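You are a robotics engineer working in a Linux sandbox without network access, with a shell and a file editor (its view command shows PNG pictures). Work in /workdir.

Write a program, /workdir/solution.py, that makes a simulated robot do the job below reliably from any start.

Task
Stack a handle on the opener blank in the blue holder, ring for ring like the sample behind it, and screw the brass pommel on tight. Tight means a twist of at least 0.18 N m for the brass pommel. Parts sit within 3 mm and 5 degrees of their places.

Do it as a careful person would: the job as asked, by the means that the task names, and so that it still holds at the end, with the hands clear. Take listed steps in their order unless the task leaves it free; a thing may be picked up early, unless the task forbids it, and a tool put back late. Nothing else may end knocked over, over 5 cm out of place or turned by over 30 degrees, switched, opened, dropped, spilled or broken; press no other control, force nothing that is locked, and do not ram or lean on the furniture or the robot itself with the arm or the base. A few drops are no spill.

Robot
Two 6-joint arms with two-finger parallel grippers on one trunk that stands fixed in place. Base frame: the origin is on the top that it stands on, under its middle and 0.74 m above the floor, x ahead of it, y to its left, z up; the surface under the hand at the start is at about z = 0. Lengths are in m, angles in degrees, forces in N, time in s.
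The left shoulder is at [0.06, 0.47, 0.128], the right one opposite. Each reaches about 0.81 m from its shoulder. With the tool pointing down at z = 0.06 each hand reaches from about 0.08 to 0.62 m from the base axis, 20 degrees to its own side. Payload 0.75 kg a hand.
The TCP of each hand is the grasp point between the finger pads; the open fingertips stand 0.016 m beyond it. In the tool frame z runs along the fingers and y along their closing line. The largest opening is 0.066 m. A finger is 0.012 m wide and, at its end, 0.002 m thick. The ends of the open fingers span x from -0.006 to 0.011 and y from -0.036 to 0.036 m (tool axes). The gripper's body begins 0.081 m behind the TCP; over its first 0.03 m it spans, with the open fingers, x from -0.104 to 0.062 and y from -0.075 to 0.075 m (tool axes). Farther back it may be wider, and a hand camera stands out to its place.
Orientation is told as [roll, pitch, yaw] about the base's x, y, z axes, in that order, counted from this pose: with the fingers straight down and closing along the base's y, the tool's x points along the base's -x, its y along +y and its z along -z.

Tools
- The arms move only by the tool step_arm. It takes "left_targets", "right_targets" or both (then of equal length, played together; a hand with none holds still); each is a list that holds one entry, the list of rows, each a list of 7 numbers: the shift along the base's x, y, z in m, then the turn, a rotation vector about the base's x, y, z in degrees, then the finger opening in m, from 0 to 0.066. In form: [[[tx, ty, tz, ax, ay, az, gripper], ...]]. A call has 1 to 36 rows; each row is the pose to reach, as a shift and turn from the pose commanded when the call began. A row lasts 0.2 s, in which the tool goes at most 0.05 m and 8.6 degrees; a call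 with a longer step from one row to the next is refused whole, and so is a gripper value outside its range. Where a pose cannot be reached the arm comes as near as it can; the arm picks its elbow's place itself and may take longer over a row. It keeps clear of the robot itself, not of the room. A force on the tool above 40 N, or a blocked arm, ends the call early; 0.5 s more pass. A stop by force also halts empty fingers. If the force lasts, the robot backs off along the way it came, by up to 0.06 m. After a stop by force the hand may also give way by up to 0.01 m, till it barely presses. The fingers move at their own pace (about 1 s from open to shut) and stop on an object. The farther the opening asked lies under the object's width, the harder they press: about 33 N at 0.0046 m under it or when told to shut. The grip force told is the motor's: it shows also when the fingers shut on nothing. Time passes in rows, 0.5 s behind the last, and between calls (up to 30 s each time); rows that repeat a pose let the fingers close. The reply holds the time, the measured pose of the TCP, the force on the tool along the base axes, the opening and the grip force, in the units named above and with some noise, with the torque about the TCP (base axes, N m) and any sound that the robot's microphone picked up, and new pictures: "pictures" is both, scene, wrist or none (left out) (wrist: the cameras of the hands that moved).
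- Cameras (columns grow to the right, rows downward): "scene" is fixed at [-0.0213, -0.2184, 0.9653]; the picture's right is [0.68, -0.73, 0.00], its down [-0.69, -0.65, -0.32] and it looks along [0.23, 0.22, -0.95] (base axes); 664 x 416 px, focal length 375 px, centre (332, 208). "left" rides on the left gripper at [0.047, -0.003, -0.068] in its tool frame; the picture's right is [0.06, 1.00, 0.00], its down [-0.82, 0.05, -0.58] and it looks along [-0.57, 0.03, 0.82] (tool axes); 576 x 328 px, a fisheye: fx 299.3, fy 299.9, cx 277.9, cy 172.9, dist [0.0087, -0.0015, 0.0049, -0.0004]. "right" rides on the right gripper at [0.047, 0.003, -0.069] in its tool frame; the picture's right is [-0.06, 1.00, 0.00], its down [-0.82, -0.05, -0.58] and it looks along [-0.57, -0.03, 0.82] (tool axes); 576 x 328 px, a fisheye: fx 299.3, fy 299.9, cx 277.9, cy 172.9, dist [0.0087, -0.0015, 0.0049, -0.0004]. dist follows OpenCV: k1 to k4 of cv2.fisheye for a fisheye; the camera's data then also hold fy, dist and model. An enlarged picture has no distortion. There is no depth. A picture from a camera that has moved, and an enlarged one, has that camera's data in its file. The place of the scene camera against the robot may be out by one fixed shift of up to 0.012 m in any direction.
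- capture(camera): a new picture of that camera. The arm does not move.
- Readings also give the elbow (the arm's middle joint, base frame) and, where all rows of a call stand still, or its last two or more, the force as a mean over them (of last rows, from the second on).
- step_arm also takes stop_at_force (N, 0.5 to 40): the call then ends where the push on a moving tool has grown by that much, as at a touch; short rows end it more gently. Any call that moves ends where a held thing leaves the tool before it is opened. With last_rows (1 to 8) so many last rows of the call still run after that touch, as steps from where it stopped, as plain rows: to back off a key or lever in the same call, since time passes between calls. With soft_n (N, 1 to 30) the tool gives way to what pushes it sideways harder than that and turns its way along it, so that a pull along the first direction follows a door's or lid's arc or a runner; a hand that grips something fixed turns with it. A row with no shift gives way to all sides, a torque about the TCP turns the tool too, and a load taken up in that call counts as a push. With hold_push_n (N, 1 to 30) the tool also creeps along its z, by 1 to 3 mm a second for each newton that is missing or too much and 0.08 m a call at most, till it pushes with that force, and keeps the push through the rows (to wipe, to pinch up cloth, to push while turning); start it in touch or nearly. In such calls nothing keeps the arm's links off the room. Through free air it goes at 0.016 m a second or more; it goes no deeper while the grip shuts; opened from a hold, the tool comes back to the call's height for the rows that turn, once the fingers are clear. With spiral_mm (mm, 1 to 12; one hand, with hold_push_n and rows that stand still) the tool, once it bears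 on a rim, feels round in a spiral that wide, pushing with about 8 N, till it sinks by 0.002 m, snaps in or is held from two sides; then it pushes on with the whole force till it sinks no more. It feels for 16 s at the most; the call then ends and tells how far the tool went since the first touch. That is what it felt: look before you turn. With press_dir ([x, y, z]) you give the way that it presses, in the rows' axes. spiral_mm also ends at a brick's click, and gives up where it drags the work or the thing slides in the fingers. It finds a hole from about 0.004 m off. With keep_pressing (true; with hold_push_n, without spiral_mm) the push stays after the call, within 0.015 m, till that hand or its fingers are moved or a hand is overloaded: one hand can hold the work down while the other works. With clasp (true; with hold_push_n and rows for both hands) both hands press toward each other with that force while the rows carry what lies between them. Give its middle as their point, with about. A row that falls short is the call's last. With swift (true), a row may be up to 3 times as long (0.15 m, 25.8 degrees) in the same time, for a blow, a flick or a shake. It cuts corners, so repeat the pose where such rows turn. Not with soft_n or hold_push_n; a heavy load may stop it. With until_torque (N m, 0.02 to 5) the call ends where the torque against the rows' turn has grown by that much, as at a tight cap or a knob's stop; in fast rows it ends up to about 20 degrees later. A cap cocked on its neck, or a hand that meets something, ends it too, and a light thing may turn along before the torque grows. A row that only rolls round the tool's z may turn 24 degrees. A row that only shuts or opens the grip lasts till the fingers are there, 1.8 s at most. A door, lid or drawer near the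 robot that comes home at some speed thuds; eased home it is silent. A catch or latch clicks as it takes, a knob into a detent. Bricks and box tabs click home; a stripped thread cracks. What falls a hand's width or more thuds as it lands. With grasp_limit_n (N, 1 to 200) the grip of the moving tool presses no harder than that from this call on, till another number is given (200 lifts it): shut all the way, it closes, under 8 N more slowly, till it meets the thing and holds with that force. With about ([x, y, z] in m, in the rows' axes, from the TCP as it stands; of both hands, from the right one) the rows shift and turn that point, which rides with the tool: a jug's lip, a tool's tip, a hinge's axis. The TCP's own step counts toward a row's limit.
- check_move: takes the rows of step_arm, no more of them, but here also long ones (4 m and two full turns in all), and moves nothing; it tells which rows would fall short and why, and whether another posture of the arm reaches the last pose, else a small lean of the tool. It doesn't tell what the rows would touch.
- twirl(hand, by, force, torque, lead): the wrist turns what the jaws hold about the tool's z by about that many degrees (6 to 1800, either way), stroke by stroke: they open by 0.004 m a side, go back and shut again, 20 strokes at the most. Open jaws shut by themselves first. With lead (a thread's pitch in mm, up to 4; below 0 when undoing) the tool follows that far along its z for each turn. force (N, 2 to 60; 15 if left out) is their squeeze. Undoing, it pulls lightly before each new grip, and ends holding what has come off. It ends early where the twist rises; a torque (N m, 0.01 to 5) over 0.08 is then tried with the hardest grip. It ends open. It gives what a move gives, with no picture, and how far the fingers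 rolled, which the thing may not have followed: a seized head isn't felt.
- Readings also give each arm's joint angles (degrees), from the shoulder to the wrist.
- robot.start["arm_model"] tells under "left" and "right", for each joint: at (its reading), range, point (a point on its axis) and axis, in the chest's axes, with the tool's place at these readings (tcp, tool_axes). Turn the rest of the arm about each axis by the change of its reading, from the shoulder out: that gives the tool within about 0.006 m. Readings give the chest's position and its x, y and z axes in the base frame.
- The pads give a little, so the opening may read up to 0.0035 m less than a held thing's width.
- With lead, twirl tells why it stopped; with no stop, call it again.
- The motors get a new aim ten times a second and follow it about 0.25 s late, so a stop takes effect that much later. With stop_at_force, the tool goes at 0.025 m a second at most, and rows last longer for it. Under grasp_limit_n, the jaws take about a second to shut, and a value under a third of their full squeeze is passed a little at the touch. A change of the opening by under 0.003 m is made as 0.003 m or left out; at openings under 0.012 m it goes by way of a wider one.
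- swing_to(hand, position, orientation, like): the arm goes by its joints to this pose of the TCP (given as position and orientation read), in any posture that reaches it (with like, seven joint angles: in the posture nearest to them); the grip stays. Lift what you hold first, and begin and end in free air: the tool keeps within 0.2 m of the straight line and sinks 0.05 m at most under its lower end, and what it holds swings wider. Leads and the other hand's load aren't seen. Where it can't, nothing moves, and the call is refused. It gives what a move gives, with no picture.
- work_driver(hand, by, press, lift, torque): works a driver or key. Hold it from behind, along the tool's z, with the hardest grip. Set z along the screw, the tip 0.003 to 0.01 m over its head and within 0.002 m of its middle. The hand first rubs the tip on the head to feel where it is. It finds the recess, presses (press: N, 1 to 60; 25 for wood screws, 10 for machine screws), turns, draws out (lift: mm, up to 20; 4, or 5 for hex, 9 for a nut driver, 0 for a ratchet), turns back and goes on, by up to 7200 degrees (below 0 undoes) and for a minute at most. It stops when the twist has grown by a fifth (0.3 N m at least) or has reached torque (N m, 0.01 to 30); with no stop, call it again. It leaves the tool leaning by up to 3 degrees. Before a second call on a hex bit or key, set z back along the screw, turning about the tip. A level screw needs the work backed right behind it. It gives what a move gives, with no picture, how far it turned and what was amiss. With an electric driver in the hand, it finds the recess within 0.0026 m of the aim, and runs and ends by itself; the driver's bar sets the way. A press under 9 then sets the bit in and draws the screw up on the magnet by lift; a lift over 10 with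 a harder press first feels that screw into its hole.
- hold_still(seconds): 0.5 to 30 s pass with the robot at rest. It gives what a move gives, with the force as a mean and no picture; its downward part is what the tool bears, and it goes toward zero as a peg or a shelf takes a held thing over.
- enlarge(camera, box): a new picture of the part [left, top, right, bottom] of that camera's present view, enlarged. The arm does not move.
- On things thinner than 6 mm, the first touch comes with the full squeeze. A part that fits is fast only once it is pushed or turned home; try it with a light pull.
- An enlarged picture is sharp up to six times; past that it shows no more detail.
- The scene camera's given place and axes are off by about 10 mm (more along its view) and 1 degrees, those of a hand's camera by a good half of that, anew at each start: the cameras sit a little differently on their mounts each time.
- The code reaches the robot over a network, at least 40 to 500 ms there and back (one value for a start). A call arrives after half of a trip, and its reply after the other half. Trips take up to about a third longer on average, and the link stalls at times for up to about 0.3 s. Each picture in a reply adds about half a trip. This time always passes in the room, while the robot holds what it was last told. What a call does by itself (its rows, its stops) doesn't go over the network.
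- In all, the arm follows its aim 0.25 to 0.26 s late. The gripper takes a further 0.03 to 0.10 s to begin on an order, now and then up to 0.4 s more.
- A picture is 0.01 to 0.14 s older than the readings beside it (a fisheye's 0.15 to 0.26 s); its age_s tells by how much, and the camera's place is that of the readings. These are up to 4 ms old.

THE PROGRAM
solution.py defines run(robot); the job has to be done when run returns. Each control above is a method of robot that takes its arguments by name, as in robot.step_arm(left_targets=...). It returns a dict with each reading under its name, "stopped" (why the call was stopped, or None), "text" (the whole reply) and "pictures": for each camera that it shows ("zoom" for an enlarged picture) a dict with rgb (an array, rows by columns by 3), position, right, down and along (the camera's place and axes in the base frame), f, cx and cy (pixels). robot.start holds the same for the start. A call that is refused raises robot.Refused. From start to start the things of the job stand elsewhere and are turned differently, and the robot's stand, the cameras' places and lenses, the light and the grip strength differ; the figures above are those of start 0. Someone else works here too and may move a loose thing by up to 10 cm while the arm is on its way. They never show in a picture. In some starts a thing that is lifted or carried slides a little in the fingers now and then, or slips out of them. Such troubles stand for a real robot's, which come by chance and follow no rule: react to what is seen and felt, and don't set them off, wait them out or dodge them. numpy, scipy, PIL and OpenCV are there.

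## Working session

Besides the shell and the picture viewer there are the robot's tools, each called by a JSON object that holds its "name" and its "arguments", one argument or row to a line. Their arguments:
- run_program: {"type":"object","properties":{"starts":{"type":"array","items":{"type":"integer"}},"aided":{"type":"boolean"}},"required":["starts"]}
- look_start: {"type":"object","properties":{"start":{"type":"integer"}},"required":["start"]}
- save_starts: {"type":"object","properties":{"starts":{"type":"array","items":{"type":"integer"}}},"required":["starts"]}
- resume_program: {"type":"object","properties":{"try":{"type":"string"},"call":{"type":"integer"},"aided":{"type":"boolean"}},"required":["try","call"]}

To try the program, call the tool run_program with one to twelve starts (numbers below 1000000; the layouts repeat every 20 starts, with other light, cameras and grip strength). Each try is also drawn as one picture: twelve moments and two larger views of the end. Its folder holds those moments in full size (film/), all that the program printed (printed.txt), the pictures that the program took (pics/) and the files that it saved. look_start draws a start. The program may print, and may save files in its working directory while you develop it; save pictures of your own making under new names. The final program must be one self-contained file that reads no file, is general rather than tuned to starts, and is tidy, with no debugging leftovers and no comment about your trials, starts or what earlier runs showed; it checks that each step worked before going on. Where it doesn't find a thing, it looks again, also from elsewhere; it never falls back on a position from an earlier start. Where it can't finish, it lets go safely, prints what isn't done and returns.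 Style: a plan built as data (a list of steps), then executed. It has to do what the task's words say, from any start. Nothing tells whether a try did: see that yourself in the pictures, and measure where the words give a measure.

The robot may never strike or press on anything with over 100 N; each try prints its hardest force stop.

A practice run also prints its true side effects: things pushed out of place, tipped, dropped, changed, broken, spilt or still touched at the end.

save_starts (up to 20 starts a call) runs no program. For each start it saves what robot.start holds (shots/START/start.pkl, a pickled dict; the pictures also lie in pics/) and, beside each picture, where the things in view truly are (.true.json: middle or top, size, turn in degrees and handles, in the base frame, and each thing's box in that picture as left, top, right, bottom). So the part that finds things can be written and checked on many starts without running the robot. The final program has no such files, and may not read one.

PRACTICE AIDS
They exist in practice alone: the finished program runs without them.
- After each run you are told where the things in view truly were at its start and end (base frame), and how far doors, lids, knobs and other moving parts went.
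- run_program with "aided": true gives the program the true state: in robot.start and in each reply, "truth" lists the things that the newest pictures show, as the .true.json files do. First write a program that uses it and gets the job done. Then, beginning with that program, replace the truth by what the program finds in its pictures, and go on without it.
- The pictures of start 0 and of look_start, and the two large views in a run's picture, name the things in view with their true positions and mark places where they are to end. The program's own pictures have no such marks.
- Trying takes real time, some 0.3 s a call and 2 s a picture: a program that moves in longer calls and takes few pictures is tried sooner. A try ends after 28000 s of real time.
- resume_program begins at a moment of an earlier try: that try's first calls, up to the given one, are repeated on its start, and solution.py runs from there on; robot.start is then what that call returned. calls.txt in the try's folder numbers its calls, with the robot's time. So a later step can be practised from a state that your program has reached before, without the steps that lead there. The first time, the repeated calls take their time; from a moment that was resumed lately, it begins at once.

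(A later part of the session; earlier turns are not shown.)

```bash
cd /workdir; cat src/p8*.py
```

```text
# ---------------------------------------------------------------- looking round

@dataclass
class Sighting:
    """A fixture's pose in a hand camera's frame, with the weight of its six coordinates."""
    arm: Arm
    q: np.ndarray
    fixture: Fixture
    relative: tuple
    weight: np.ndarray


class Survey:
    """Moves the arms clear of what is known, looks, and keeps the bench and the arms' errors up to date."""

    def __init__(self, robot):
        self.robot = robot
        self.arms = [Arm(robot, side) for side in ("left", "right")]
        self.bench = Bench([arm.told.shoulder for arm in self.arms])
        self.scene_level = table_level(View(robot.start["pictures"]["scene"]))
        self.sightings = []
        self.last_seen = {}
        self.vain_searches = 0
        self.errors = np.zeros((2, len(Arm.ERROR_SPREAD)))

    def ways(self, arm, goal):
        """Rows of joint angles that lead to a goal: the short ways first, then those that swerve to the front."""
        heights = (0, 0.08, 0.14, 0.2, 0.255, 0.29) if self.sightings else (0.3,)
        ends = [np.unique([arm.lifted(q, height) for height in heights], axis=0) for q in (arm.q, goal)]
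        for swerve in (0, 0.25, 0.5):
            ways = []
            for first, last in product(*ends):
                middle = (first + last) / 2
                middle[0] -= swerve * np.sign(middle[0])
                bends = [arm.q, first, middle, last, goal]
                ways.append(arm.paced(np.vstack([np.linspace(a, b, 20) for a, b in zip(bends, bends[1:])]), 0.04))
            yield from sorted(ways, key=len)

    def travel(self, arm, goal, opening=None, hold=1):
        """Take an arm to these joint angles by the shortest way that clears everything."""
        for other in self.arms:
            if other is not arm and goal is not arm.home:
                self.park(other)
        arm.opening = arm.opening if opening is None else opening
        obstacles, gap = self.bench.obstacles(), max(arm.gap, arm.opening)
        best = None
        for way in self.ways(arm, goal):
            fine = np.vstack([arm.q, *(np.linspace(a, b, 4)[1:] for a, b in zip([arm.q, *way], way))])
            room = clearance(arm.body(fine, gap, arm.load), obstacles)
            gone = np.r_[0, np.cumsum(np.linalg.norm(np.diff(arm.linkage.forward(fine)[0], axis=0), axis=1))]
            wanted = np.minimum(room[0] + 0.15 * gone, room[-1] + 0.15 * (gone[-1] - gone)).clip(max=0.025)
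            lack = (wanted - room).max()
            if best is None or lack < best[0]:
                best = lack, way
            if lack < 0.002:
                break
        if best[0] > 0.015:
            raise Setback(f"the {arm.side} arm has no free way")
        arm.play(best[1], hold)
        if np.abs(arm.q - goal).max() > np.radians(12):
            raise Setback(f"the {arm.side} arm fell short of its goal")

    def park(self, arm):
        if not arm.parked:
            self.travel(arm, arm.home, hold=0)

    def viewpoint(self, arm, point, distance, yaws, tilts=(0, -10, 10, 20, 30)):
        """Joint angles that show a point above the open fingertips, or None."""
        obstacles = self.bench.obstacles()
        sight = arm.mount[0] + distance * arm.mount[1] @ unit(np.array([0, -0.17, 1]))
        for yaw, tilt in product(yaws, tilts):
            axes = attitude(yaw, tilt)
            q = arm.linkage.inverse((point - axes @ sight, axes))
            if arm.can_take(q) and clearance(arm.body(q, WIDE_OPEN), obstacles)[0] > 0.035:
                return q
        return None

    def nearest_arms(self, point):
        return sorted(self.arms, key=lambda arm: norm(point - arm.told.shoulder))

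    def overlook(self, arm, point, distance=0.38, turned=0, half_width=160):
        """A wide picture of a point from above, or None where the arm can't show it."""
        yaws = arm.bearing(point) + turned + np.array([0, 20, -20, 45, -45])
        q = self.viewpoint(arm, point, distance, yaws)
        if q is None:
            return None
        self.travel(arm, q, WIDE_OPEN, hold=2)
        return arm.look(point, half_width)

    def overlook_with_any(self, point, *way):
        """The nearest arm that can show a point from above and its picture, or None twice."""
        views = ((arm, self.overlook(arm, point, *way)) for arm in self.nearest_arms(point))
        return next((pair for pair in views if pair[1] is not None), (None, None))

    def scene(self):
        for arm in self.arms:
            self.park(arm)
        return View(self.robot.capture(camera="scene")["pictures"]["scene"])

    def sight(self, arm, view, fixture, near=None):
        """Find a fixture in a hand's picture, and from it the arm's errors and the picture's pose; or None."""
        poses = find_fixture(view, arm.level, fixture, 2)
        poses = [pose for pose in poses if near is None or norm(pose[0] - near[0]) < 0.12]
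        if not poses:
            return None
        sight = unit(poses[0][0] - view.pose[0])
        starts = [view.align(fixture.outline, nudged(poses[0], np.r_[depth * sight, 0, 0, yaw]), 0.012)
                  for depth, yaw in product((-0.016, -0.008, 0, 0.008, 0.016), (-0.05, 0, 0.05))]
        fit = best_of(view.fit(fixture.outline, pose, [0.01] * 3 + [0.04] * 3)
                      for pose, _ in sorted(starts, key=lambda start: -start[1])[:3])
        if fit.support < 0.35 or fit.seen < 0.5:
            return None
        lever = np.eye(6)
        lever[:3, 3:] = np.cross(np.eye(3), fit.pose[0] - view.pose[0]).T
        spread = (np.linalg.inv(0.1 * fit.information + np.eye(6))
                  + lever @ np.diag(np.square([0.0007] * 3 + [0.002] * 3)) @ lever.T)
        if fixture is not HOLDER:
            spread += np.diag([1, 1, 0, 0, 0, 1])
        relative = compose(invert(view.pose), fit.pose)
        self.sightings.append(Sighting(arm, arm.q, fixture, relative, np.linalg.cholesky(np.linalg.inv(spread)).T))
        self.calibrate()
        position, axes = compose(arm.camera, relative)
        pose = standing(*position[:2], np.radians(heading(axes[:, 0])))
        view.pose = compose(pose, invert(relative))
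        return pose

    def calibrate(self):
        """Choose the arms' errors so that all fixtures stand level on the table and the holder in one place."""
        def residuals(flat):
            errors = flat.reshape(self.errors.shape)
            models = {arm: arm.with_errors(own * Arm.ERROR_SPREAD) for arm, own in zip(self.arms, errors)}
            poses = [compose(compose(models[s.arm][0].forward(s.q), models[s.arm][1]), s.relative) for s in self.sightings]
            holders = [pose for pose, s in zip(poses, self.sightings) if s.fixture is HOLDER]
            rows = [flat]
            for pose, s in zip(poses, self.sightings):
                same = holders if s.fixture is HOLDER else [pose]
                x, y, _ = np.mean([other[0] for other in same], axis=0)
                facing = sum(other[1][:, 0] * np.sign(other[1][:, 0] @ pose[1][:, 0]) for other in same)
                rows.append(s.weight @ difference(pose, standing(x, y, np.radians(heading(facing)))))
            return np.concatenate(rows)

        solution = least_squares(residuals, self.errors.ravel(), loss="soft_l1", f_scale=2.5, max_nfev=8, ftol=1e-3)
        self.errors = solution.x.reshape(self.errors.shape)
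        for arm, own in zip(self.arms, self.errors):
            arm.linkage, arm.mount = arm.with_errors(own * Arm.ERROR_SPREAD)

    def sweep(self, first):
        """Wide pictures from either hand: of these points, then of the whole table."""
        others = [np.array([x, y, 0]) for x, y in product((0.25, 0.42, 0.1), (0, 0.22, -0.22))]
        views = (self.overlook_with_any(point, 0.42) for point in [*first, *others])
        return ((arm, view) for arm, view in views if view is not None)

    def seat_cameras(self):
        for arm in self.arms:
            if not arm.seat_camera(View(self.robot.start["pictures"][arm.side])):
                self.travel(arm, arm.lifted(arm.home + [0.4 * np.sign(-arm.told.shoulder[1]), 0, 0, 0, 0, 0], 0.3), WIDE_OPEN, 2)
                if not arm.seat_camera(View(self.robot.capture(camera=arm.side)["pictures"][arm.side])):
                    raise Setback(f"the {arm.side} camera doesn't show its fingers")
            arm.anchor()

    def find_fixtures(self):
        """Place the boards, the holder and the sample roughly."""
        bench, samples = self.bench, []

        def search(view, level):
            for pose in find_fixture(view, level, BOARD, 2):
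                if len(bench.boards) < 2 and all(norm(pose[0] - board[0]) > 0.15 for board in bench.boards):
                    bench.boards.append(pose)
            bench.holder = bench.holder or next(iter(find_fixture(view, level, HOLDER)), None)
            if bench.sample is None:
                samples.extend(find_fixture(view, level, SAMPLE, 3))
                behind = (pose for pose in samples if bench.holder and place(invert(pose), bench.holder[0])[0] < -0.08)
                bench.sample = next(behind, None)
            return len(bench.boards) == 2 and bench.holder is not None and bench.sample is not None

        if search(self.scene(), self.scene_level):
            return
        between = [np.mean([board[0] for board in bench.boards], axis=0)] if bench.boards else []
        if not any(search(view, arm.level) for arm, view in self.sweep(between)):
            raise Setback("the boards, the holder and the sample aren't all to be seen")

    def note_parts(self, arm, view, point):
        """Bring the list of the parts that lie level up to date with a hand's picture; return it laid out flat."""
        bench, within = self.bench, 0.2
        bench.cover(view)
        earlier, overhead = list(bench.parts), Overhead(view, arm.level, np.r_[point[:2], 0.021], within)
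        for spot in overhead.spot_parts():
            part = identify(view, arm.level, spot, bench)
            if part is not None:
                part.pose = on_sight(view, part.pose[0], bench.resting_height(part.kind, part.pose[0])), part.pose[1]
                bench.note(part)
        for part in [part for part in earlier if part in bench.parts]:
            round_it = view.project(part.pose[0] + lattice((-0.018, 0.018), (-0.018, 0.018), [0]))
            if view.shows(round_it).all() and np.abs(part.pose[0] - point)[:2].max() < within - 0.015:
                bench.parts.remove(part)
        return overhead

    def look_round(self, point, distance, turned, kind):
        """Look anew at what is round a point; return the spots that have a kind's colour."""
        bench = self.bench
        arm, view = self.overlook_with_any(point, distance, turned)
        if view is None:
            return []
        for index, board in enumerate(bench.boards):
            if norm(board[0] - point) < 0.12:
                bench.boards[index] = self.sight(arm, view, BOARD, board) or board
        spots = [on_sight(view, spot, 0.01 + BOARD_TOP * bench.on_board(spot))
                 for spot in self.note_parts(arm, view, point).spot_colour(kind)]
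        return [spot for spot in spots if norm(spot - point) < 0.17 and not (kind == SLEEVE and bench.on_board(spot))]

    def look_closer(self, spot, kind):
        """See whether a part of this kind lies at a spot, whichever way up, and if so note it."""
        arm, view = self.overlook_with_any(spot, 0.17, 0, 80)
        if view is not None:
            self.bench.cover(view)
            part = find_stray(view, arm.level, kind, spot)
            if part is not None and part.doubt[kind] < 12:
                self.bench.parts = [other for other in self.bench.parts if norm(other.pose[0] - part.pose[0]) > 0.01]
                self.bench.parts.append(part)

    def search(self, kind, thorough):
        """Look for one more part of a kind: round where one last was and, if thorough, all over the table."""
        bench = self.bench
        centre = self.last_seen.pop(kind, bench.holder[0]) * [1, 1, 0]
        looks = [(centre, 0.3, -30), (centre, 0.4, 40), (centre, 0.4, -80)]
        if thorough:
            places = [board[0] for board in bench.boards] + list(lattice((0.08, 0.26, 0.44), (-0.3, -0.1, 0.1, 0.3), [0]))
            looks += [(point, 0.38, 0) for point in sorted(places, key=lambda point: norm(point - centre))]
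        known = [part.pose[0] for part in bench.parts_of(kind)]
        checked = [] if self.vain_searches else [part.pose[0] for part in bench.parts]

        def among(point, points, within):
            return any(norm((point - other)[:2]) < within for other in points)

        def found():
            for part in bench.parts_of(kind):
                part.strayed = not among(part.pose[0], known, 0.022)
            return any(part.strayed for part in bench.parts_of(kind))

        for look in looks:
            for spot in [spot for spot in self.look_round(*look, kind) if not among(spot, checked, 0.014)][:3]:
                if not found():
                    checked.append(spot)
                    self.look_closer(spot, kind)
            if found():
                return

    def survey_board(self, index, arm, distance, turned):
        board = self.bench.boards[index]
        view = self.overlook(arm, board[0], distance, turned)
        pose = view and self.sight(arm, view, BOARD, board)
        if pose is None:
            return False
        self.bench.boards[index], arm.level = pose, table_level(view)
        self.note_parts(arm, view, pose[0])
        return True

    def survey_holder(self, arm, turned):
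        bench = self.bench
        view = self.overlook(arm, bench.holder[0], 0.38, turned, 70)
        pose = view and self.sight(arm, view, HOLDER, bench.holder)
        if pose is None:
            return False
        bench.holder = pose
        return True

    def survey_with(self, side):
        """Show an arm its board from two sides, and the holder."""
        arm = next(arm for arm in self.arms if arm.side == side)
        index = int(np.argmin([norm(board[0] - arm.told.shoulder) for board in self.bench.boards]))
        for look, ways in ((lambda way: self.survey_board(index, arm, *way), [(0.38, -35), (0.42, 0), (0.38, 60)]),
                           (lambda way: self.survey_holder(arm, way), [0, 50, -50]),
                           (lambda way: self.survey_board(index, arm, *way), [(0.29, 35), (0.35, 35), (0.38, -60)])):
            if not any(map(look, ways)):
                raise Setback(f"the {side} hand's camera doesn't find its board or the holder")

    def face(self, foot, yaw_for):
        """An arm and its picture of the upright handle at this place, or None twice."""
        middle = foot + 0.125 * UP
        for arm in self.nearest_arms(middle):
            q = self.viewpoint(arm, middle, 0.26, yaw_for(arm) + np.array([0, 15, -15, 30, -30]), (30, 20, 10))
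            if q is not None:
                self.travel(arm, q, WIDE_OPEN, hold=2)
                return arm, arm.look(middle, 135)
        return None, None
```

```bash
cd /workdir; cat src/p9*.py
```

```text
# ---------------------------------------------------------------- taking parts up

RING_TILTS = (20, 26, 32, 38, 45, 54, 63)
ANY_TILTS = (0, -20, -40, -55, *RING_TILTS, 130, -130)
RING_TURNS = (0, 15, -15, 30, -30, 50, -50, 90, -90)
POMMEL_TURNS = (145, 130, 115, 90, 60, 30, 0, -45, -90)
BACK_OFF = 0.035


@dataclass
class Grasp:
    cost: float
    arm: Arm
    part: Part
    pose: tuple
    opening: float
    tilts: tuple

    @property
    def hover(self):
        return shifted(self.pose, -BACK_OFF * self.pose[1][:, 2])


@lru_cache
def holds(kind, tilt):
    """Ways to have a part between the pads with the tool tilted against its axis: cost, and its middle."""
    half = HEIGHT[kind] / 2
    flank = np.linspace(-half, 0.001 if kind == POMMEL else half, 21)
    ways = []
    for across, deep in product((0.004, 0.007) if tilt else (0.0015,), np.arange(0.003, 0.0225, 0.001)):
        x, z = across - flank * np.sin(np.radians(tilt)), deep - flank * np.cos(np.radians(tilt))
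        low, high, _ = finger_section(FINGERTIP - z)
        touch = ((z < FINGERTIP) & (x > low) & (x < high)).mean() * np.ptp(flank)
        overhang = (FINGERTIP - deep) * np.cos(np.radians(tilt)) - half
        if touch > 0.0028 and overhang < (0.006 if tilt else -0.002):
            cost = (2 * (1 - touch / np.ptp(flank)) + 60 * max(0, overhang - 0.002)
                    + 0.3 * (across > 0.005) + max(0, abs(tilt) - RING_TILTS[0]) / 12)
            ways.append((cost, np.array([across, 0, deep])))
    return ways


def upright(load, yaw):
    """The tool's attitude, at this heading, that stands a held part upright."""
    axes = attitude(yaw, 0)
    return swing(axes @ load.axis, UP) @ axes


def underside(load):
    return load.pose[0] - load.axis * HEIGHT[load.kind] / 2


def is_square(load):
    """Whether a held part can be turned on the rod, if it has to be, by rolling the tool."""
    return load.kind != POMMEL or degrees_between(load.axis, -UP) < 4


def carrying(load, axes, point):
    """The tool's pose that has the middle of the held part's underside at this point."""
    return point - axes @ underside(load), axes


def resting(load, yaw):
    """The tool's pose that has the held part rest on the origin: upright or, if it is held upside down, on its side."""
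    if load.axis[2] < 0:
        return carrying(load, upright(load, yaw), ORIGIN[0])
    axis = attitude(yaw, 0) @ load.axis
    axes = swing(axis, axis * [1, 1, 0]) @ attitude(yaw, 0)
    return RADIUS * UP - axes @ load.pose[0], axes


class Hands(Survey):
    """Takes parts up and sets them down."""

    def __init__(self, robot):
        super().__init__(robot)
        self.failed_grasps = []
        self.misses = 0

    def failed_attitudes(self, part):
        return [grasp.pose[1] for grasp in self.failed_grasps if norm(grasp.part.pose[0] - part.pose[0]) < 0.02]

    def rod_end(self, arm):
        """Where the rod's end is by this arm's reckoning."""
        return self.bench.tip if arm.rod_drift is None else self.bench.tip + arm.rod_drift

    def rod_approach(self, arm, load, elbows=(50, 38, 24)):
        """The heading at which an arm best brings a load to the rod, and where it hovers to see both; or None."""
        obstacles, tip = self.bench.obstacles(), self.rod_end(arm)
        turns = POMMEL_TURNS if load.kind == POMMEL else RING_TURNS
        turns = turns[self.misses % 3:] + turns[:self.misses % 3]
        above, margin = (0.027, 0.028) if arm.rod_drift is None else (0.017, 0.023)
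        for elbow, turned in product(np.radians(elbows), turns):
            yaw = arm.bearing(tip) + turned
            axes = upright(load, yaw)
            eye = axes @ (arm.mount[0] - underside(load))
            aside = max(0, margin - above * (norm(eye[:2]) - RADIUS) / max(eye[2], 0.01))
            hover = carrying(load, axes, tip + above * UP - aside * unit(eye * [1, 1, 0]))
            q = np.array([arm.linkage.inverse(pose) for pose in (hover, carrying(load, axes, tip + 0.004 * UP))])
            if arm.can_take(q).all() and q[:, 2].min() > elbow and clearance(arm.body(q[0], 0.03), obstacles)[0] > 0.008:
                return yaw, hover
        return None

    def rod_tilts(self, kind):
        """For each arm, the tilts of the tool with which it can bring such a part to the rod, with reach to spare."""
        for elbow in (52, 42, 30, 24):
            tilts = {arm: [tilt for tilt in ((0,) if kind == POMMEL else RING_TILTS) if self.rod_approach(
                arm, Part(kind, (np.array([0.002, 0, 0.01]), attitude(0, tilt).T)), [elbow])] for arm in self.arms}
            if any(tilts.values()):
                return tilts
        raise Setback(f"neither hand can bring a {kind} to the rod")

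    def best_grasp(self, arm, part, tilts):
        """The cheapest grasp of a part that the arm can take without touching anything else, or None."""
        centre = part.pose[0]
        first_yaw = arm.bearing(centre) if part.level else heading(part.axis)
        axes = [part.axis] if part.level or part.kind == POMMEL else [part.axis, -part.axis]
        options, failures = [], self.failed_attitudes(part)
        for axis, yaw, tilt in product(axes, first_yaw + np.arange(0, 360, 12), tilts):
            frame = swing(UP, axis) @ attitude(yaw, tilt)
            awkward = abs((heading(-frame[:, 0]) - arm.bearing(centre) + 180) % 360 - 180) / 100
            awkward += 1.5 * sum(np.sum(frame * failed) > 2.8 for failed in failures)
            if frame[2, 2] < -0.5:
                options += [(cost + awkward + dearer, centre - frame @ middle, frame, opening)
                            for cost, middle in holds(part.kind, tilt) for dearer, opening in ((0, 0.042), (0.4, 0.034))]
        options.sort(key=lambda option: option[0])
        obstacles, best = self.bench.obstacles(without=part), None
        for first in range(0, len(options), 120):
            if best is not None and best.cost < options[first][0] + 0.1:
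                break
            costs, positions, frames, openings = map(np.array, zip(*options[first:first + 120]))
            q, q_mid, q_hover = (arm.linkage.inverse((positions - back * frames[..., 2], frames))
                                 for back in (0, 0.012, BACK_OFF))
            for opening in np.unique(openings):
                rows = np.flatnonzero((openings == opening) & arm.can_take(q) & arm.can_take(q_hover))
                if len(rows):
                    room = np.min([clearance(arm.body(at[rows], gap), obstacles) - spare for at, gap, spare in (
                        (q, opening, 0), (q, 2 * RADIUS, 0), (q_mid, opening, 0), (q_hover, opening, 0.004))], axis=0)
                    total = np.where(room > 0, costs[rows] + 500 * np.maximum(0, 0.0033 - room), np.inf)
                    k = rows[total.argmin()]
                    if total.min() < (np.inf if best is None else best.cost):
                        best = Grasp(total.min(), arm, part, (positions[k], frames[k]), opening, tilts)
        return best

    def choose(self, parts, tilts):
        """The best grasp of any of these parts, with the tilts that each arm may use; or None."""
        best = None
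        for arm, part in sorted(product(filter(tilts.get, self.arms), parts), key=lambda pair: self.detour(*pair)):
            if best is None or self.detour(arm, part) + 0.5 < best[0]:
                grasp = self.best_grasp(arm, part, tilts[arm])
                if grasp is not None and (best is None or grasp.cost + self.detour(arm, part) < best[0]):
                    best = grasp.cost + self.detour(arm, part), grasp

    def detour(self, arm, part):
        """What speaks against this arm's taking this part, other than the grasp itself."""
        far = max(0, norm(part.pose[0] - arm.told.shoulder) - 0.4)
        return 10 * far + 0.5 * arm.parked + 0.1 * max(0, part.doubt[part.kind]) + len(self.failed_attitudes(part))

    def next_grasp(self, kind, rod_tilts):
        """A grasp that suits the rod, or else any. A stray part comes first, as it may lie on another."""
        if kind in self.last_seen or not self.bench.parts_of(kind):
            self.search(kind, thorough=not self.bench.parts_of(kind))
        parts = self.bench.parts_of(kind)
        for among in ([part for part in parts if part.strayed and len(self.failed_attitudes(part)) < 3], parts):
            grasp = (self.choose([part for part in among if part.level or kind != POMMEL], rod_tilts)
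                     or self.choose(among, dict.fromkeys(self.arms, ANY_TILTS)))
            if grasp is not None:
                self.vain_searches = 0
                return grasp
        self.bench.parts = [part for part in self.bench.parts if part.kind != kind]
        self.vain_searches += 1
        raise (Setback if self.vain_searches < 5 else Impasse)(f"no {kind} is found within reach")

    def recognise(self, arm, view, part):
        """A part as it lies in a close picture, or another of its kind close by; or None, with a note of what is there."""
        kind, centre, others = part.kind, part.pose[0], []
        spots = Overhead(view, arm.level, np.r_[centre[:2], part.top], 0.05).spot_parts() if part.level else []
        for spot in sorted(spots, key=lambda spot: norm(spot - centre))[:3]:
            other = identify(view, arm.level, spot, self.bench)
            if other is not None and other.kind == kind:
                pose = confirm_level(view, other)
                return replace(other, pose=pose) if pose else find_any_way_up(view, arm.level, kind, other.pose[0], 0.016)
            if other is not None and norm(other.pose[0] - centre) < 0.02:
                others.append(other)
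        found = find_stray(view, arm.level, kind, centre, centre)
        for other in others:
            same_place = found is not None and norm(other.pose[0] - found.pose[0]) < 0.012
            if same_place and other.doubt[other.kind] < found.doubt[kind] - 3:
                found = None
            if found is None or not same_place:
                self.bench.note(other)
        return found

    def inspect(self, arm, part):
        """Look at a part from close by; return it as it lies, and learn how far the arm is out there."""
        bench, kind = self.bench, part.kind
        view = arm.look(part.pose[0], 105)
        bench.cover(view, place(invert(view.pose), part.pose[0])[2] - RADIUS)
        bench.parts.remove(part)
        found = self.recognise(arm, view, part)
        if found is None:
            self.last_seen[kind] = part.pose[0]
            raise Setback(f"the {kind} isn't where it was")
        drift = found.pose[0] - part.pose[0]
        if not (found.level and part.level and norm(drift) < 0.017):
            rise = found.pose[0][2] - bench.resting_height(kind, found.pose[0])
            drift = rise * UP if found.level and abs(rise) < 0.005 else arm.drift * UP
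        found.pose, found.strayed, arm.drift = shifted(found.pose, -drift), part.strayed, drift
        bench.parts = [other for other in bench.parts if other.kind != kind or norm(other.pose[0] - found.pose[0]) > 0.015]
        bench.parts.append(found)
        return found

    def hover(self, grasp):
        """Bring the hand over a part, and return the grasp that suits it as it is seen to lie from there."""
        arm, part = grasp.arm, grasp.part
        for _ in range(4):
            self.travel(arm, arm.linkage.inverse(grasp.hover), grasp.opening)
            part = self.inspect(arm, part)
            grasp = self.best_grasp(arm, part, grasp.tilts)
            if grasp is None:
                raise Setback(f"the {part.kind} can't be reached as it lies")
            grasp.pose = shifted(grasp.pose, arm.drift)
            change = difference(grasp.hover, arm.tool)
            if norm(change[:3]) < 0.016 and norm(change[3:]) < np.radians(15):
                return grasp
        raise Setback(f"the {part.kind} doesn't keep its place")

    def pick(self, planned):
        """Take a part up, after a close look at it."""
        self.failed_grasps.append(planned)
        self.failed_grasps[-1] = grasp = self.hover(planned)
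        arm, part = grasp.arm, grasp.part
        seen = shifted(part.pose, arm.drift)
        middle, near = place(invert(grasp.pose), seen[0]), shifted(grasp.pose, 0.002 * UP)
        arm.opening, self.last_seen[part.kind] = grasp.opening, part.pose[0]
        self.bench.parts.remove(part)
        try:
            arm.slide(shifted(grasp.pose, -0.018 * grasp.pose[1][:, 2]), near, step=0.009)
            if not arm.settle(near, middle, 0.0015, 0.0012):
                raise Setback(f"the fingers didn't get down to the {part.kind}")
            arm.steer(grasp.pose, middle)
            arm.jaws(0)
            if not 0.021 < arm.gap < 0.028:
                raise Setback(f"the fingers didn't close on the {part.kind}")
        except Setback:
            arm.jaws(grasp.opening)
            arm.slide(grasp.hover)
            raise
        position, axes = compose(invert(arm.tool), seen)
        axis = axes[:, 2] * (1 if part.kind == POMMEL else -np.sign(axes[2, 2]))
        arm.load = Part(part.kind, (position * [1, 0, 1], swing(UP, unit(axis * [1, 0, 1]))), part.doubt)
        arm.slide(shifted(arm.tool, 0.03 * UP), step=0.01)
        del self.last_seen[part.kind], self.failed_grasps[-1]

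    def free_place(self, arm, takers):
        """The tool's pose that rests the held part on a free piece of table within these arms' reach."""
        obstacles, load = self.bench.obstacles(), arm.load
        points = self.bench.holder[0] + lattice(np.arange(-0.26, 0.27, 0.02), np.arange(-0.3, 0.31, 0.02), [0])
        room = clearance((points[:, None] + 0.002 * UP, np.zeros(1)), obstacles[1:])
        stretch = np.max([outside(np.linalg.norm(points - one.told.shoulder, axis=1), 0.3, 0.42) for one in (arm, *takers)], axis=0)
        away = np.linalg.norm((points - arm.tool[0])[:, :2], axis=1)
        for point, turned in product(points[np.argsort(stretch + 0.05 * away - 3 * room.clip(max=0.06))[:30]], (0, 40, -40)):
            pose = shifted(resting(load, arm.bearing(point) + turned), point)
            q = np.array([arm.linkage.inverse(shifted(pose, height * UP)) for height in (0.005, 0.03)])
            if arm.can_take(q).all() and clearance(arm.body(q, 0.042), obstacles[1:]).min() > 0.012:
                return pose
        raise Setback(f"there is no free place for the {load.kind}")

    def set_down(self, arm, takers=()):
        """Put the held part on the table, as nearly upright as the hand can."""
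        pose, load = self.free_place(arm, takers), arm.load
        overhang = max(0, -place(pose, finger_points(arm.gap, 1))[:, 2].min())
        touch = shifted(pose, (overhang + arm.drift[2]) * UP)
        self.travel(arm, arm.linkage.inverse(shifted(touch, 0.03 * UP)))
        arm.slide(shifted(touch, 0.006 * UP), step=0.008)
        arm.slide(shifted(touch, -0.003 * UP), step=0.003)
        lies = shifted(compose(pose, load.pose), arm.miss(pose, load.pose[0]) * [1, 1, 0])
        self.bench.parts.append(Part(load.kind, lies, load.doubt, strayed=True))
        arm.load = None
        arm.jaws(0.042)
        arm.slide(shifted(arm.tool, -BACK_OFF * arm.tool[1][:, 2]))

    def fetch(self, kind):
        """Return an arm that holds such a part in a way that it can be put on the rod."""
        for arm in self.arms:
            if arm.load is not None:
                if arm.load.kind == kind and self.fit_for_rod(arm):
                    return arm
                self.set_down(arm)
        tilts = self.rod_tilts(kind)
        taker = next(filter(tilts.get, self.nearest_arms(self.bench.tip)))
        for _ in range(3):
            grasp = self.next_grasp(kind, tilts)
            self.pick(grasp)
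            if grasp.tilts is not ANY_TILTS:
                return grasp.arm
            self.set_down(grasp.arm, [taker])
        raise Setback(f"the {kind} can't be taken for the rod")

    def fit_for_rod(self, arm):
        return is_square(arm.load) and self.misses % 4 != 3 and self.rod_approach(arm, arm.load) is not None
```

```bash
cd /workdir; cat src/p6*.py src/p3*.py
```

```text
# ---------------------------------------------------------------- the arm

class Setback(Exception):
    """A step went wrong in a way that another attempt may mend."""


class Halt(Setback):
    """A move ended early, or without its load."""


class Impasse(Setback):
    """Further attempts would be in vain."""


WIDE_OPEN = 0.066
FINGERTIP = 0.0158
COMFORT = np.radians([(-165, 165), (-95, 64), (23, 168), (-150, 150), (10, 121), (-165, 165)])


def finger_section(back):
    """A finger's extent this far behind its tip: least x, most x and thickness."""
    return -0.0016 - 0.113 * back, 0.0092 + 0.197 * back, 0.002 + 0.42 * back


def finger_points(gap, side):
    points = []
    for back in (0, 0.006, 0.014, 0.024, 0.036, 0.05, 0.066):
        low, high, thick = finger_section(back)
        points.append(lattice(np.linspace(low, high, 3), side * (gap / 2 + np.array([0, thick])), [FINGERTIP - back]))
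    return np.vstack(points)


def finger_outline(gap):
    lines = []
    for side in (-1, 1):
        near, far = (np.array([x, side * gap / 2, FINGERTIP]) for x in finger_section(0)[1::-1])
        lines += [segment(near, near + [0.0059, side * 0.0133, -0.03], 0.0015), segment(near, far, 0.001),
                  segment(far, far + [-0.0034, 0, -0.03], 0.0015)]
    return lambda eye: join(lines)


# Balls (x, y, z, radius) in the tool's frame round the rail, the cameras and the wrist.
GRIPPER_BALLS = np.array(
    [(x, y, -0.1, 0.024) for x in (-0.012, 0.012) for y in np.linspace(-0.056, 0.056, 5)]
    + [(0.048, 0, -0.078, 0.018), (0.045, 0, -0.1, 0.02), (-0.05, 0, -0.108, 0.03), (-0.08, 0, -0.108, 0.03),
       (-0.095, 0, -0.135, 0.032), (-0.05, 0, -0.15, 0.032)]
    + [(0, 0, z, 0.043) for z in (-0.14, -0.17, -0.2)])


class Arm:
    """One arm with its camera. It learns how far it truly stands from its readings."""

    # Joint offsets, shoulder shift, link lengths, and the camera's shift and turn.
    ERROR_SPREAD = np.r_[np.radians([1.5] * 6), [0.003] * 3, [0.002] * 2, [0.0005] * 3, np.radians([0.3] * 3)]

    def __init__(self, robot, side):
        self.robot, self.side = robot, side
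        model = robot.start["arm_model"][side]
        self.told = self.linkage = Linkage.from_model(model, np.array(robot.start["chest position"]))
        axes, points = np.array(model["axis"])[JOINTS], np.array(model["point"])[JOINTS]
        self.senses = np.sign([axes[0, 2], 1, 1, axes[3] @ (points[4] - points[2]), 1, axes[5] @ model["tool_axes"][2]])
        self.opening = WIDE_OPEN
        self.load = None
        self.drift = np.zeros(3)
        self.rod_drift = None
        self.read(robot.start)
        self.aim = self.told.forward(self.q)
        self.lens = View(robot.start["pictures"][side])
        self.level = table_level(self.lens)
        self.mount = self.seat = compose(invert(self.told.forward(self.q)), self.lens.pose)
        self.home = self.told.inverse((self.told.shoulder + [0.22, 0, 0.18], TOOL_DOWN))

    def read(self, reply):
        q = np.radians(reply[f"{self.side}_joint angles"])[JOINTS] * self.senses
        rest = reply[f"{self.side}_position"] - self.told.forward(q)[0]
        self.q = q + np.linalg.pinv(self.told.jacobian(q, ORIGIN[0])[:3]) @ rest
        self.gap = reply[f"{self.side}_finger_gap"]
        self.twist = -float(reply[f"{self.side}_wrist_torque"] @ self.told.forward(self.q)[1][:, 2])

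    def with_errors(self, errors):
        told = self.told
        return (replace(told, offsets=errors[:6], shoulder=told.shoulder + errors[6:9],
                        upper=told.upper + errors[9], fore=told.fore + errors[10]),
                nudged(self.seat, errors[11:]))

    def seat_camera(self, view):
        """Find the camera's true place on the gripper from the open fingers in its picture."""
        view.pose, fingers = self.mount, finger_outline(self.gap)
        starts = [view.align(fingers, shifted(ORIGIN, depth * self.mount[1][:, 2]), 0.018)[0]
                  for depth in np.arange(-0.016, 0.017, 0.004)]
        best = best_of(view.fit(fingers, pose, [0.01] * 3 + [0.005] * 3) for pose in starts)
        if best.support < 0.5:
            return False
        self.mount = self.seat = compose(invert(best.pose), self.mount)
        return True

    @property
    def tool(self):
        return self.linkage.forward(self.q)

    @property
    def camera(self):
        return compose(self.tool, self.mount)

    @property
    def parked(self):
        return np.abs(self.q - self.home).max() < np.radians(12)

    def bearing(self, point):
        return heading(point - self.linkage.shoulder)

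    @staticmethod
    def can_take(q):
        return ((q > COMFORT[:, 0]) & (q < COMFORT[:, 1])).all(-1)

    def body(self, q, gap, load=None):
        """Balls that make up the arm at these joint angles: their centres and radii."""
        fingers = np.vstack([finger_points(gap, side) for side in (-1, 1)])
        balls = np.vstack([np.c_[fingers, np.zeros(len(fingers))], GRIPPER_BALLS,
                           *([] if load is None else [np.r_[load.pose[0], 0.016]])])
        elbow, wrist, axes = self.linkage.frames(np.atleast_2d(q))
        hand = wrist[:, None] + (balls[:, :3] + self.linkage.hand * UP) @ axes.transpose(0, 2, 1)
        links = elbow[:, None] + np.linspace(0, 0.8, 5)[:, None] * (wrist - elbow)[:, None]
        return np.concatenate([hand, links], 1), np.r_[balls[:, 3], [0.05] * 5]

    def look(self, point, half_width):
        """An enlarged picture round a point, this many camera pixels to each side."""
        self.lens.pose = self.camera
        centre = np.clip(self.lens.project(point), half_width, self.lens.size - half_width)
        box = [int(edge) for edge in (*(centre - half_width), *(centre + half_width))]
        return self.view(self.robot.enlarge(camera=self.side, box=box)["pictures"]["zoom"])

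    def view(self, picture):
        view = View(picture, self.camera)
        for side in (-1, 1):
            view.cover(place(self.tool, finger_points(self.gap, side)[:36]), 0)
        return view

    def trail(self, q):
        """How far beyond each joint its aim has to lie to move it down, and up, against weight and friction."""
        _, wrist, axes = self.told.frames(q)
        out = np.array([np.cos(q[0]), np.sin(q[0]), 0])
        hand = self.told.hand * axes[:, 2] @ out
        reach = (wrist - self.told.shoulder) @ out + hand / 2
        sag = [0, 0.18 - 3.2 * reach, -0.33, 0, 0.03 - 2.2 * hand, 0]
        slack = [0.14, 0.31 + 1.62 * reach, 0.45, 0.12, 0.2 + 0.7 * abs(hand), 0.13]
        return np.radians(sag + np.outer((-1, 1), slack))

    def anchor(self):
        """Give the arm a known aim, at which it stays where it is."""
        aim = self.told.forward(self.q + self.trail(self.q).mean(0))
        angles = Rotation.from_matrix(aim[1] @ TOOL_DOWN).as_euler("xyz", degrees=True)
        like = np.insert(np.degrees(self.q * self.senses), 2, 0)
        self.aim = self.told.forward(self.q)
        with suppress(self.robot.Refused):
            reply = self.robot.swing_to(hand=self.side, position=aim[0].tolist(), orientation=angles.tolist(),
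                                        like=like.tolist())
            self.read(reply)
            self.aim = self.told.forward(self.q) if reply["stopped"] else aim

    def send(self, rows, **limits):
        """Play rows of shifts and turns that count from the present aim."""
        targets = [[*map(float, row[:3]), *map(float, np.degrees(row[3:])), self.opening] for row in rows]
        reply = self.robot.step_arm(**{f"{self.side}_targets": [targets]}, **limits)
        self.aim = nudged(self.aim, rows[-1])
        self.read(reply)
        if reply["stopped"]:
            self.anchor()
            raise Halt(reply["stopped"])
        if self.load is not None and self.gap < 0.02:
            raise Halt(f"the {self.load.kind} has left the fingers")

    def play(self, path, hold=0, insist=0.0):
        """Go through these joint angles, a row each; a joint that stuck gets up to insist more of a lead."""
        path = [*path, *[path[-1]] * hold]
        q, lead = self.q, self.told.inverse(self.aim) - self.q
        while path:
            rows = [np.zeros(6)]
            while path and len(rows) < 32 and norm(rows[-1][3:]) < 2.5:
                target = path.pop(0)
                down, up = self.trail(target)
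                down, up = lead.clip(down - insist, down), lead.clip(up, up + insist)
                q, lead = target, np.clip(lead + (target - q) * (up - down) / np.radians(0.08), down, up)
                row = difference(self.told.forward(q + lead), self.aim)
                step = row - rows[-1]
                pieces = int(max(norm(step[:3]) / 0.048, norm(step[3:]) / np.radians(8.3))) + 1
                rows += list(np.linspace(rows[-1], row, pieces + 1)[1:])
            self.send(rows[1:])

    def roll(self, angle, pace_deg, **limits):
        """Turn the last joint alone, by at most this much a row."""
        count = int(np.degrees(abs(angle)) / pace_deg) + 1
        self.send(np.linspace(np.zeros(6), np.r_[0, 0, 0, angle * self.aim[1][:, 2]], count + 1)[1:], **limits)

    def paced(self, dense, step):
        """Joint angles a row apart along a closely given way, easing off at both ends."""
        positions, axes = self.linkage.forward(dense)
        turns = np.linalg.norm(turn_of(axes[1:] @ axes[:-1].transpose(0, 2, 1)), axis=1)
        shifts = np.linalg.norm(np.diff(positions, axis=0), axis=1)
        effort = np.max([shifts, turns / 3.1, np.abs(np.diff(dense, axis=0)).max(1) / 3.75], axis=0) / step
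        clock = np.r_[0, np.cumsum(effort + 1e-9)]
        paces = np.r_[0.5, np.ones(max(0, int(np.ceil(clock[-1] - 1.3)))), 0.55, 0.25]
        times = np.cumsum(paces) / paces.sum() * clock[-1]
        return np.stack([np.interp(times, clock, joint) for joint in dense.T], 1)

    def slide(self, *goals, step=0.012):
        """Take the tool through these poses in straight lines."""
        poses = [nudged(start, share * difference(goal, start))
                 for start, goal in zip([self.tool, *goals], goals) for share in np.linspace(0, 1, 9)]
        self.play(self.paced(np.array([self.linkage.inverse(pose) for pose in poses]), step))

    def steer(self, goal, point):
        """A short step that puts a point of the tool right; it spares the stiff shoulder a small turn."""
        change = self.linkage.inverse(goal) - self.q
        lead = self.told.inverse(self.aim) - self.q - self.trail(self.q).mean(0)
        if abs(change[1]) < np.radians(0.8 if change[1] * lead[1] <= 0 else 0.15):
            weight = np.array([1, 1, 0.5, 0.04, 0.04, 0.04])
            slope = self.linkage.jacobian(self.q, point) * weight[:, None] * [1, 0, 1, 1, 1, 1]
            wanted = np.r_[place(goal, point) - place(self.tool, point), turn_of(goal[1] @ self.tool[1].T)]
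            change = np.linalg.lstsq(slope, wanted * weight, rcond=None)[0]
        self.play([self.q + change], insist=np.radians(0.25))

    def miss(self, goal, point):
        return place(self.tool, point) - place(goal, point)

    def settle(self, goal, point, sideways, upward):
        """Steer until a point of the tool is this near its goal; tell whether it is."""
        for attempt in range(7):
            miss, lenience = self.miss(goal, point), 1 + 0.15 * attempt
            if norm(miss[:2]) < sideways * lenience and abs(miss[2]) < upward * lenience:
                return True
            if attempt < 6:
                self.steer(goal, point)
        return False

    def jaws(self, opening):
        self.opening = opening
        self.send([np.zeros(6)])

    def lifted(self, q, height):
        """The nearest joint angles with the tool at least this high."""
        position, axes = self.linkage.forward(q)
        if position[2] >= height:
            return q
        inward = unit((self.linkage.shoulder - position) * [1, 1, 0])
        for back in np.arange(0, 0.15, 0.015):
            raised = self.linkage.inverse((np.r_[position[:2], height] + back * inward, axes))
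            if raised[2] > np.radians(32):
                break
        return raised if self.can_take(raised) else q


# ---------------------------------------------------------------- the arm's linkage

JOINTS = [0, 1, 3, 4, 5, 6]
FLANGE = turn([0, -np.pi / 2, 0]) @ TOOL_DOWN


@dataclass(frozen=True)
class Linkage:
    """Closed-form kinematics of one arm. Each method takes one case or rows of them."""
    shoulder: np.ndarray
    upper: float
    fore: float
    hand: float
    bend: float
    offsets: np.ndarray

    @classmethod
    def from_model(cls, model, chest):
        points = np.array(model["point"])[JOINTS]
        upper = points[2] - points[1]
        lean = np.arctan2(upper @ np.cross(model["axis"][1], UP), upper[2])
        return cls(points[1] + chest, norm(upper), norm(points[4] - points[2]),
                   norm(model["tcp"] - points[4]), lean - np.radians(model["at"][1]), np.zeros(6))

    def frames(self, q):
        """The elbow, the wrist and the tool's attitude."""
        q = q + self.offsets
        lean, pitch = q[..., 1:2] + self.bend, q[..., 1:2] + q[..., 2:3] - np.pi / 2
        out = np.stack([np.cos(q[..., 0]), np.sin(q[..., 0]), 0 * q[..., 0]], -1)
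        elbow = self.shoulder + self.upper * (np.sin(lean) * out + np.cos(lean) * UP)
        wrist = elbow + self.fore * (np.cos(pitch) * out - np.sin(pitch) * UP)
        forearm = Rotation.from_euler("ZY", np.concatenate([q[..., :1], pitch], -1))
        return elbow, wrist, (forearm * Rotation.from_euler("XYX", q[..., 3:])).as_matrix() @ FLANGE

    def forward(self, q):
        _, wrist, axes = self.frames(q)
        return wrist + self.hand * axes[..., 2], axes

    def inverse(self, pose):
        """Joint angles for a pose; out of reach, the elbow is straight."""
        position, axes = pose
        wrist = position - self.hand * axes[..., 2] - self.shoulder
        out, up = np.hypot(wrist[..., 0], wrist[..., 1]), wrist[..., 2]
        span = np.hypot(out, up)
        spread = (self.upper ** 2 + span ** 2 - self.fore ** 2) / (2 * self.upper * span)
        lean = np.arctan2(out, up) - np.arccos(np.clip(spread, -1, 1))
        pitch = np.arctan2(self.upper * np.cos(lean) - up, out - self.upper * np.sin(lean))
        base, lift = np.arctan2(wrist[..., 1], wrist[..., 0]), lean - self.bend
        forearm = Rotation.from_euler("ZY", np.stack([base, pitch], -1))
        hand = (forearm.inv() * Rotation.from_matrix(axes @ FLANGE.T)).as_euler("XYX")
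        return np.concatenate([np.stack([base, lift, pitch + np.pi / 2 - lift], -1), hand], -1) - self.offsets

    def jacobian(self, q, point):
        """How a point of the tool shifts and turns with each joint."""
        positions, axes = self.forward(q + 1e-6 * np.eye(7, 6, -1))
        positions = positions + axes @ point
        return np.c_[positions[1:] - positions[0], turn_of(axes[1:] @ axes[0].T)].T / 1e-6
```

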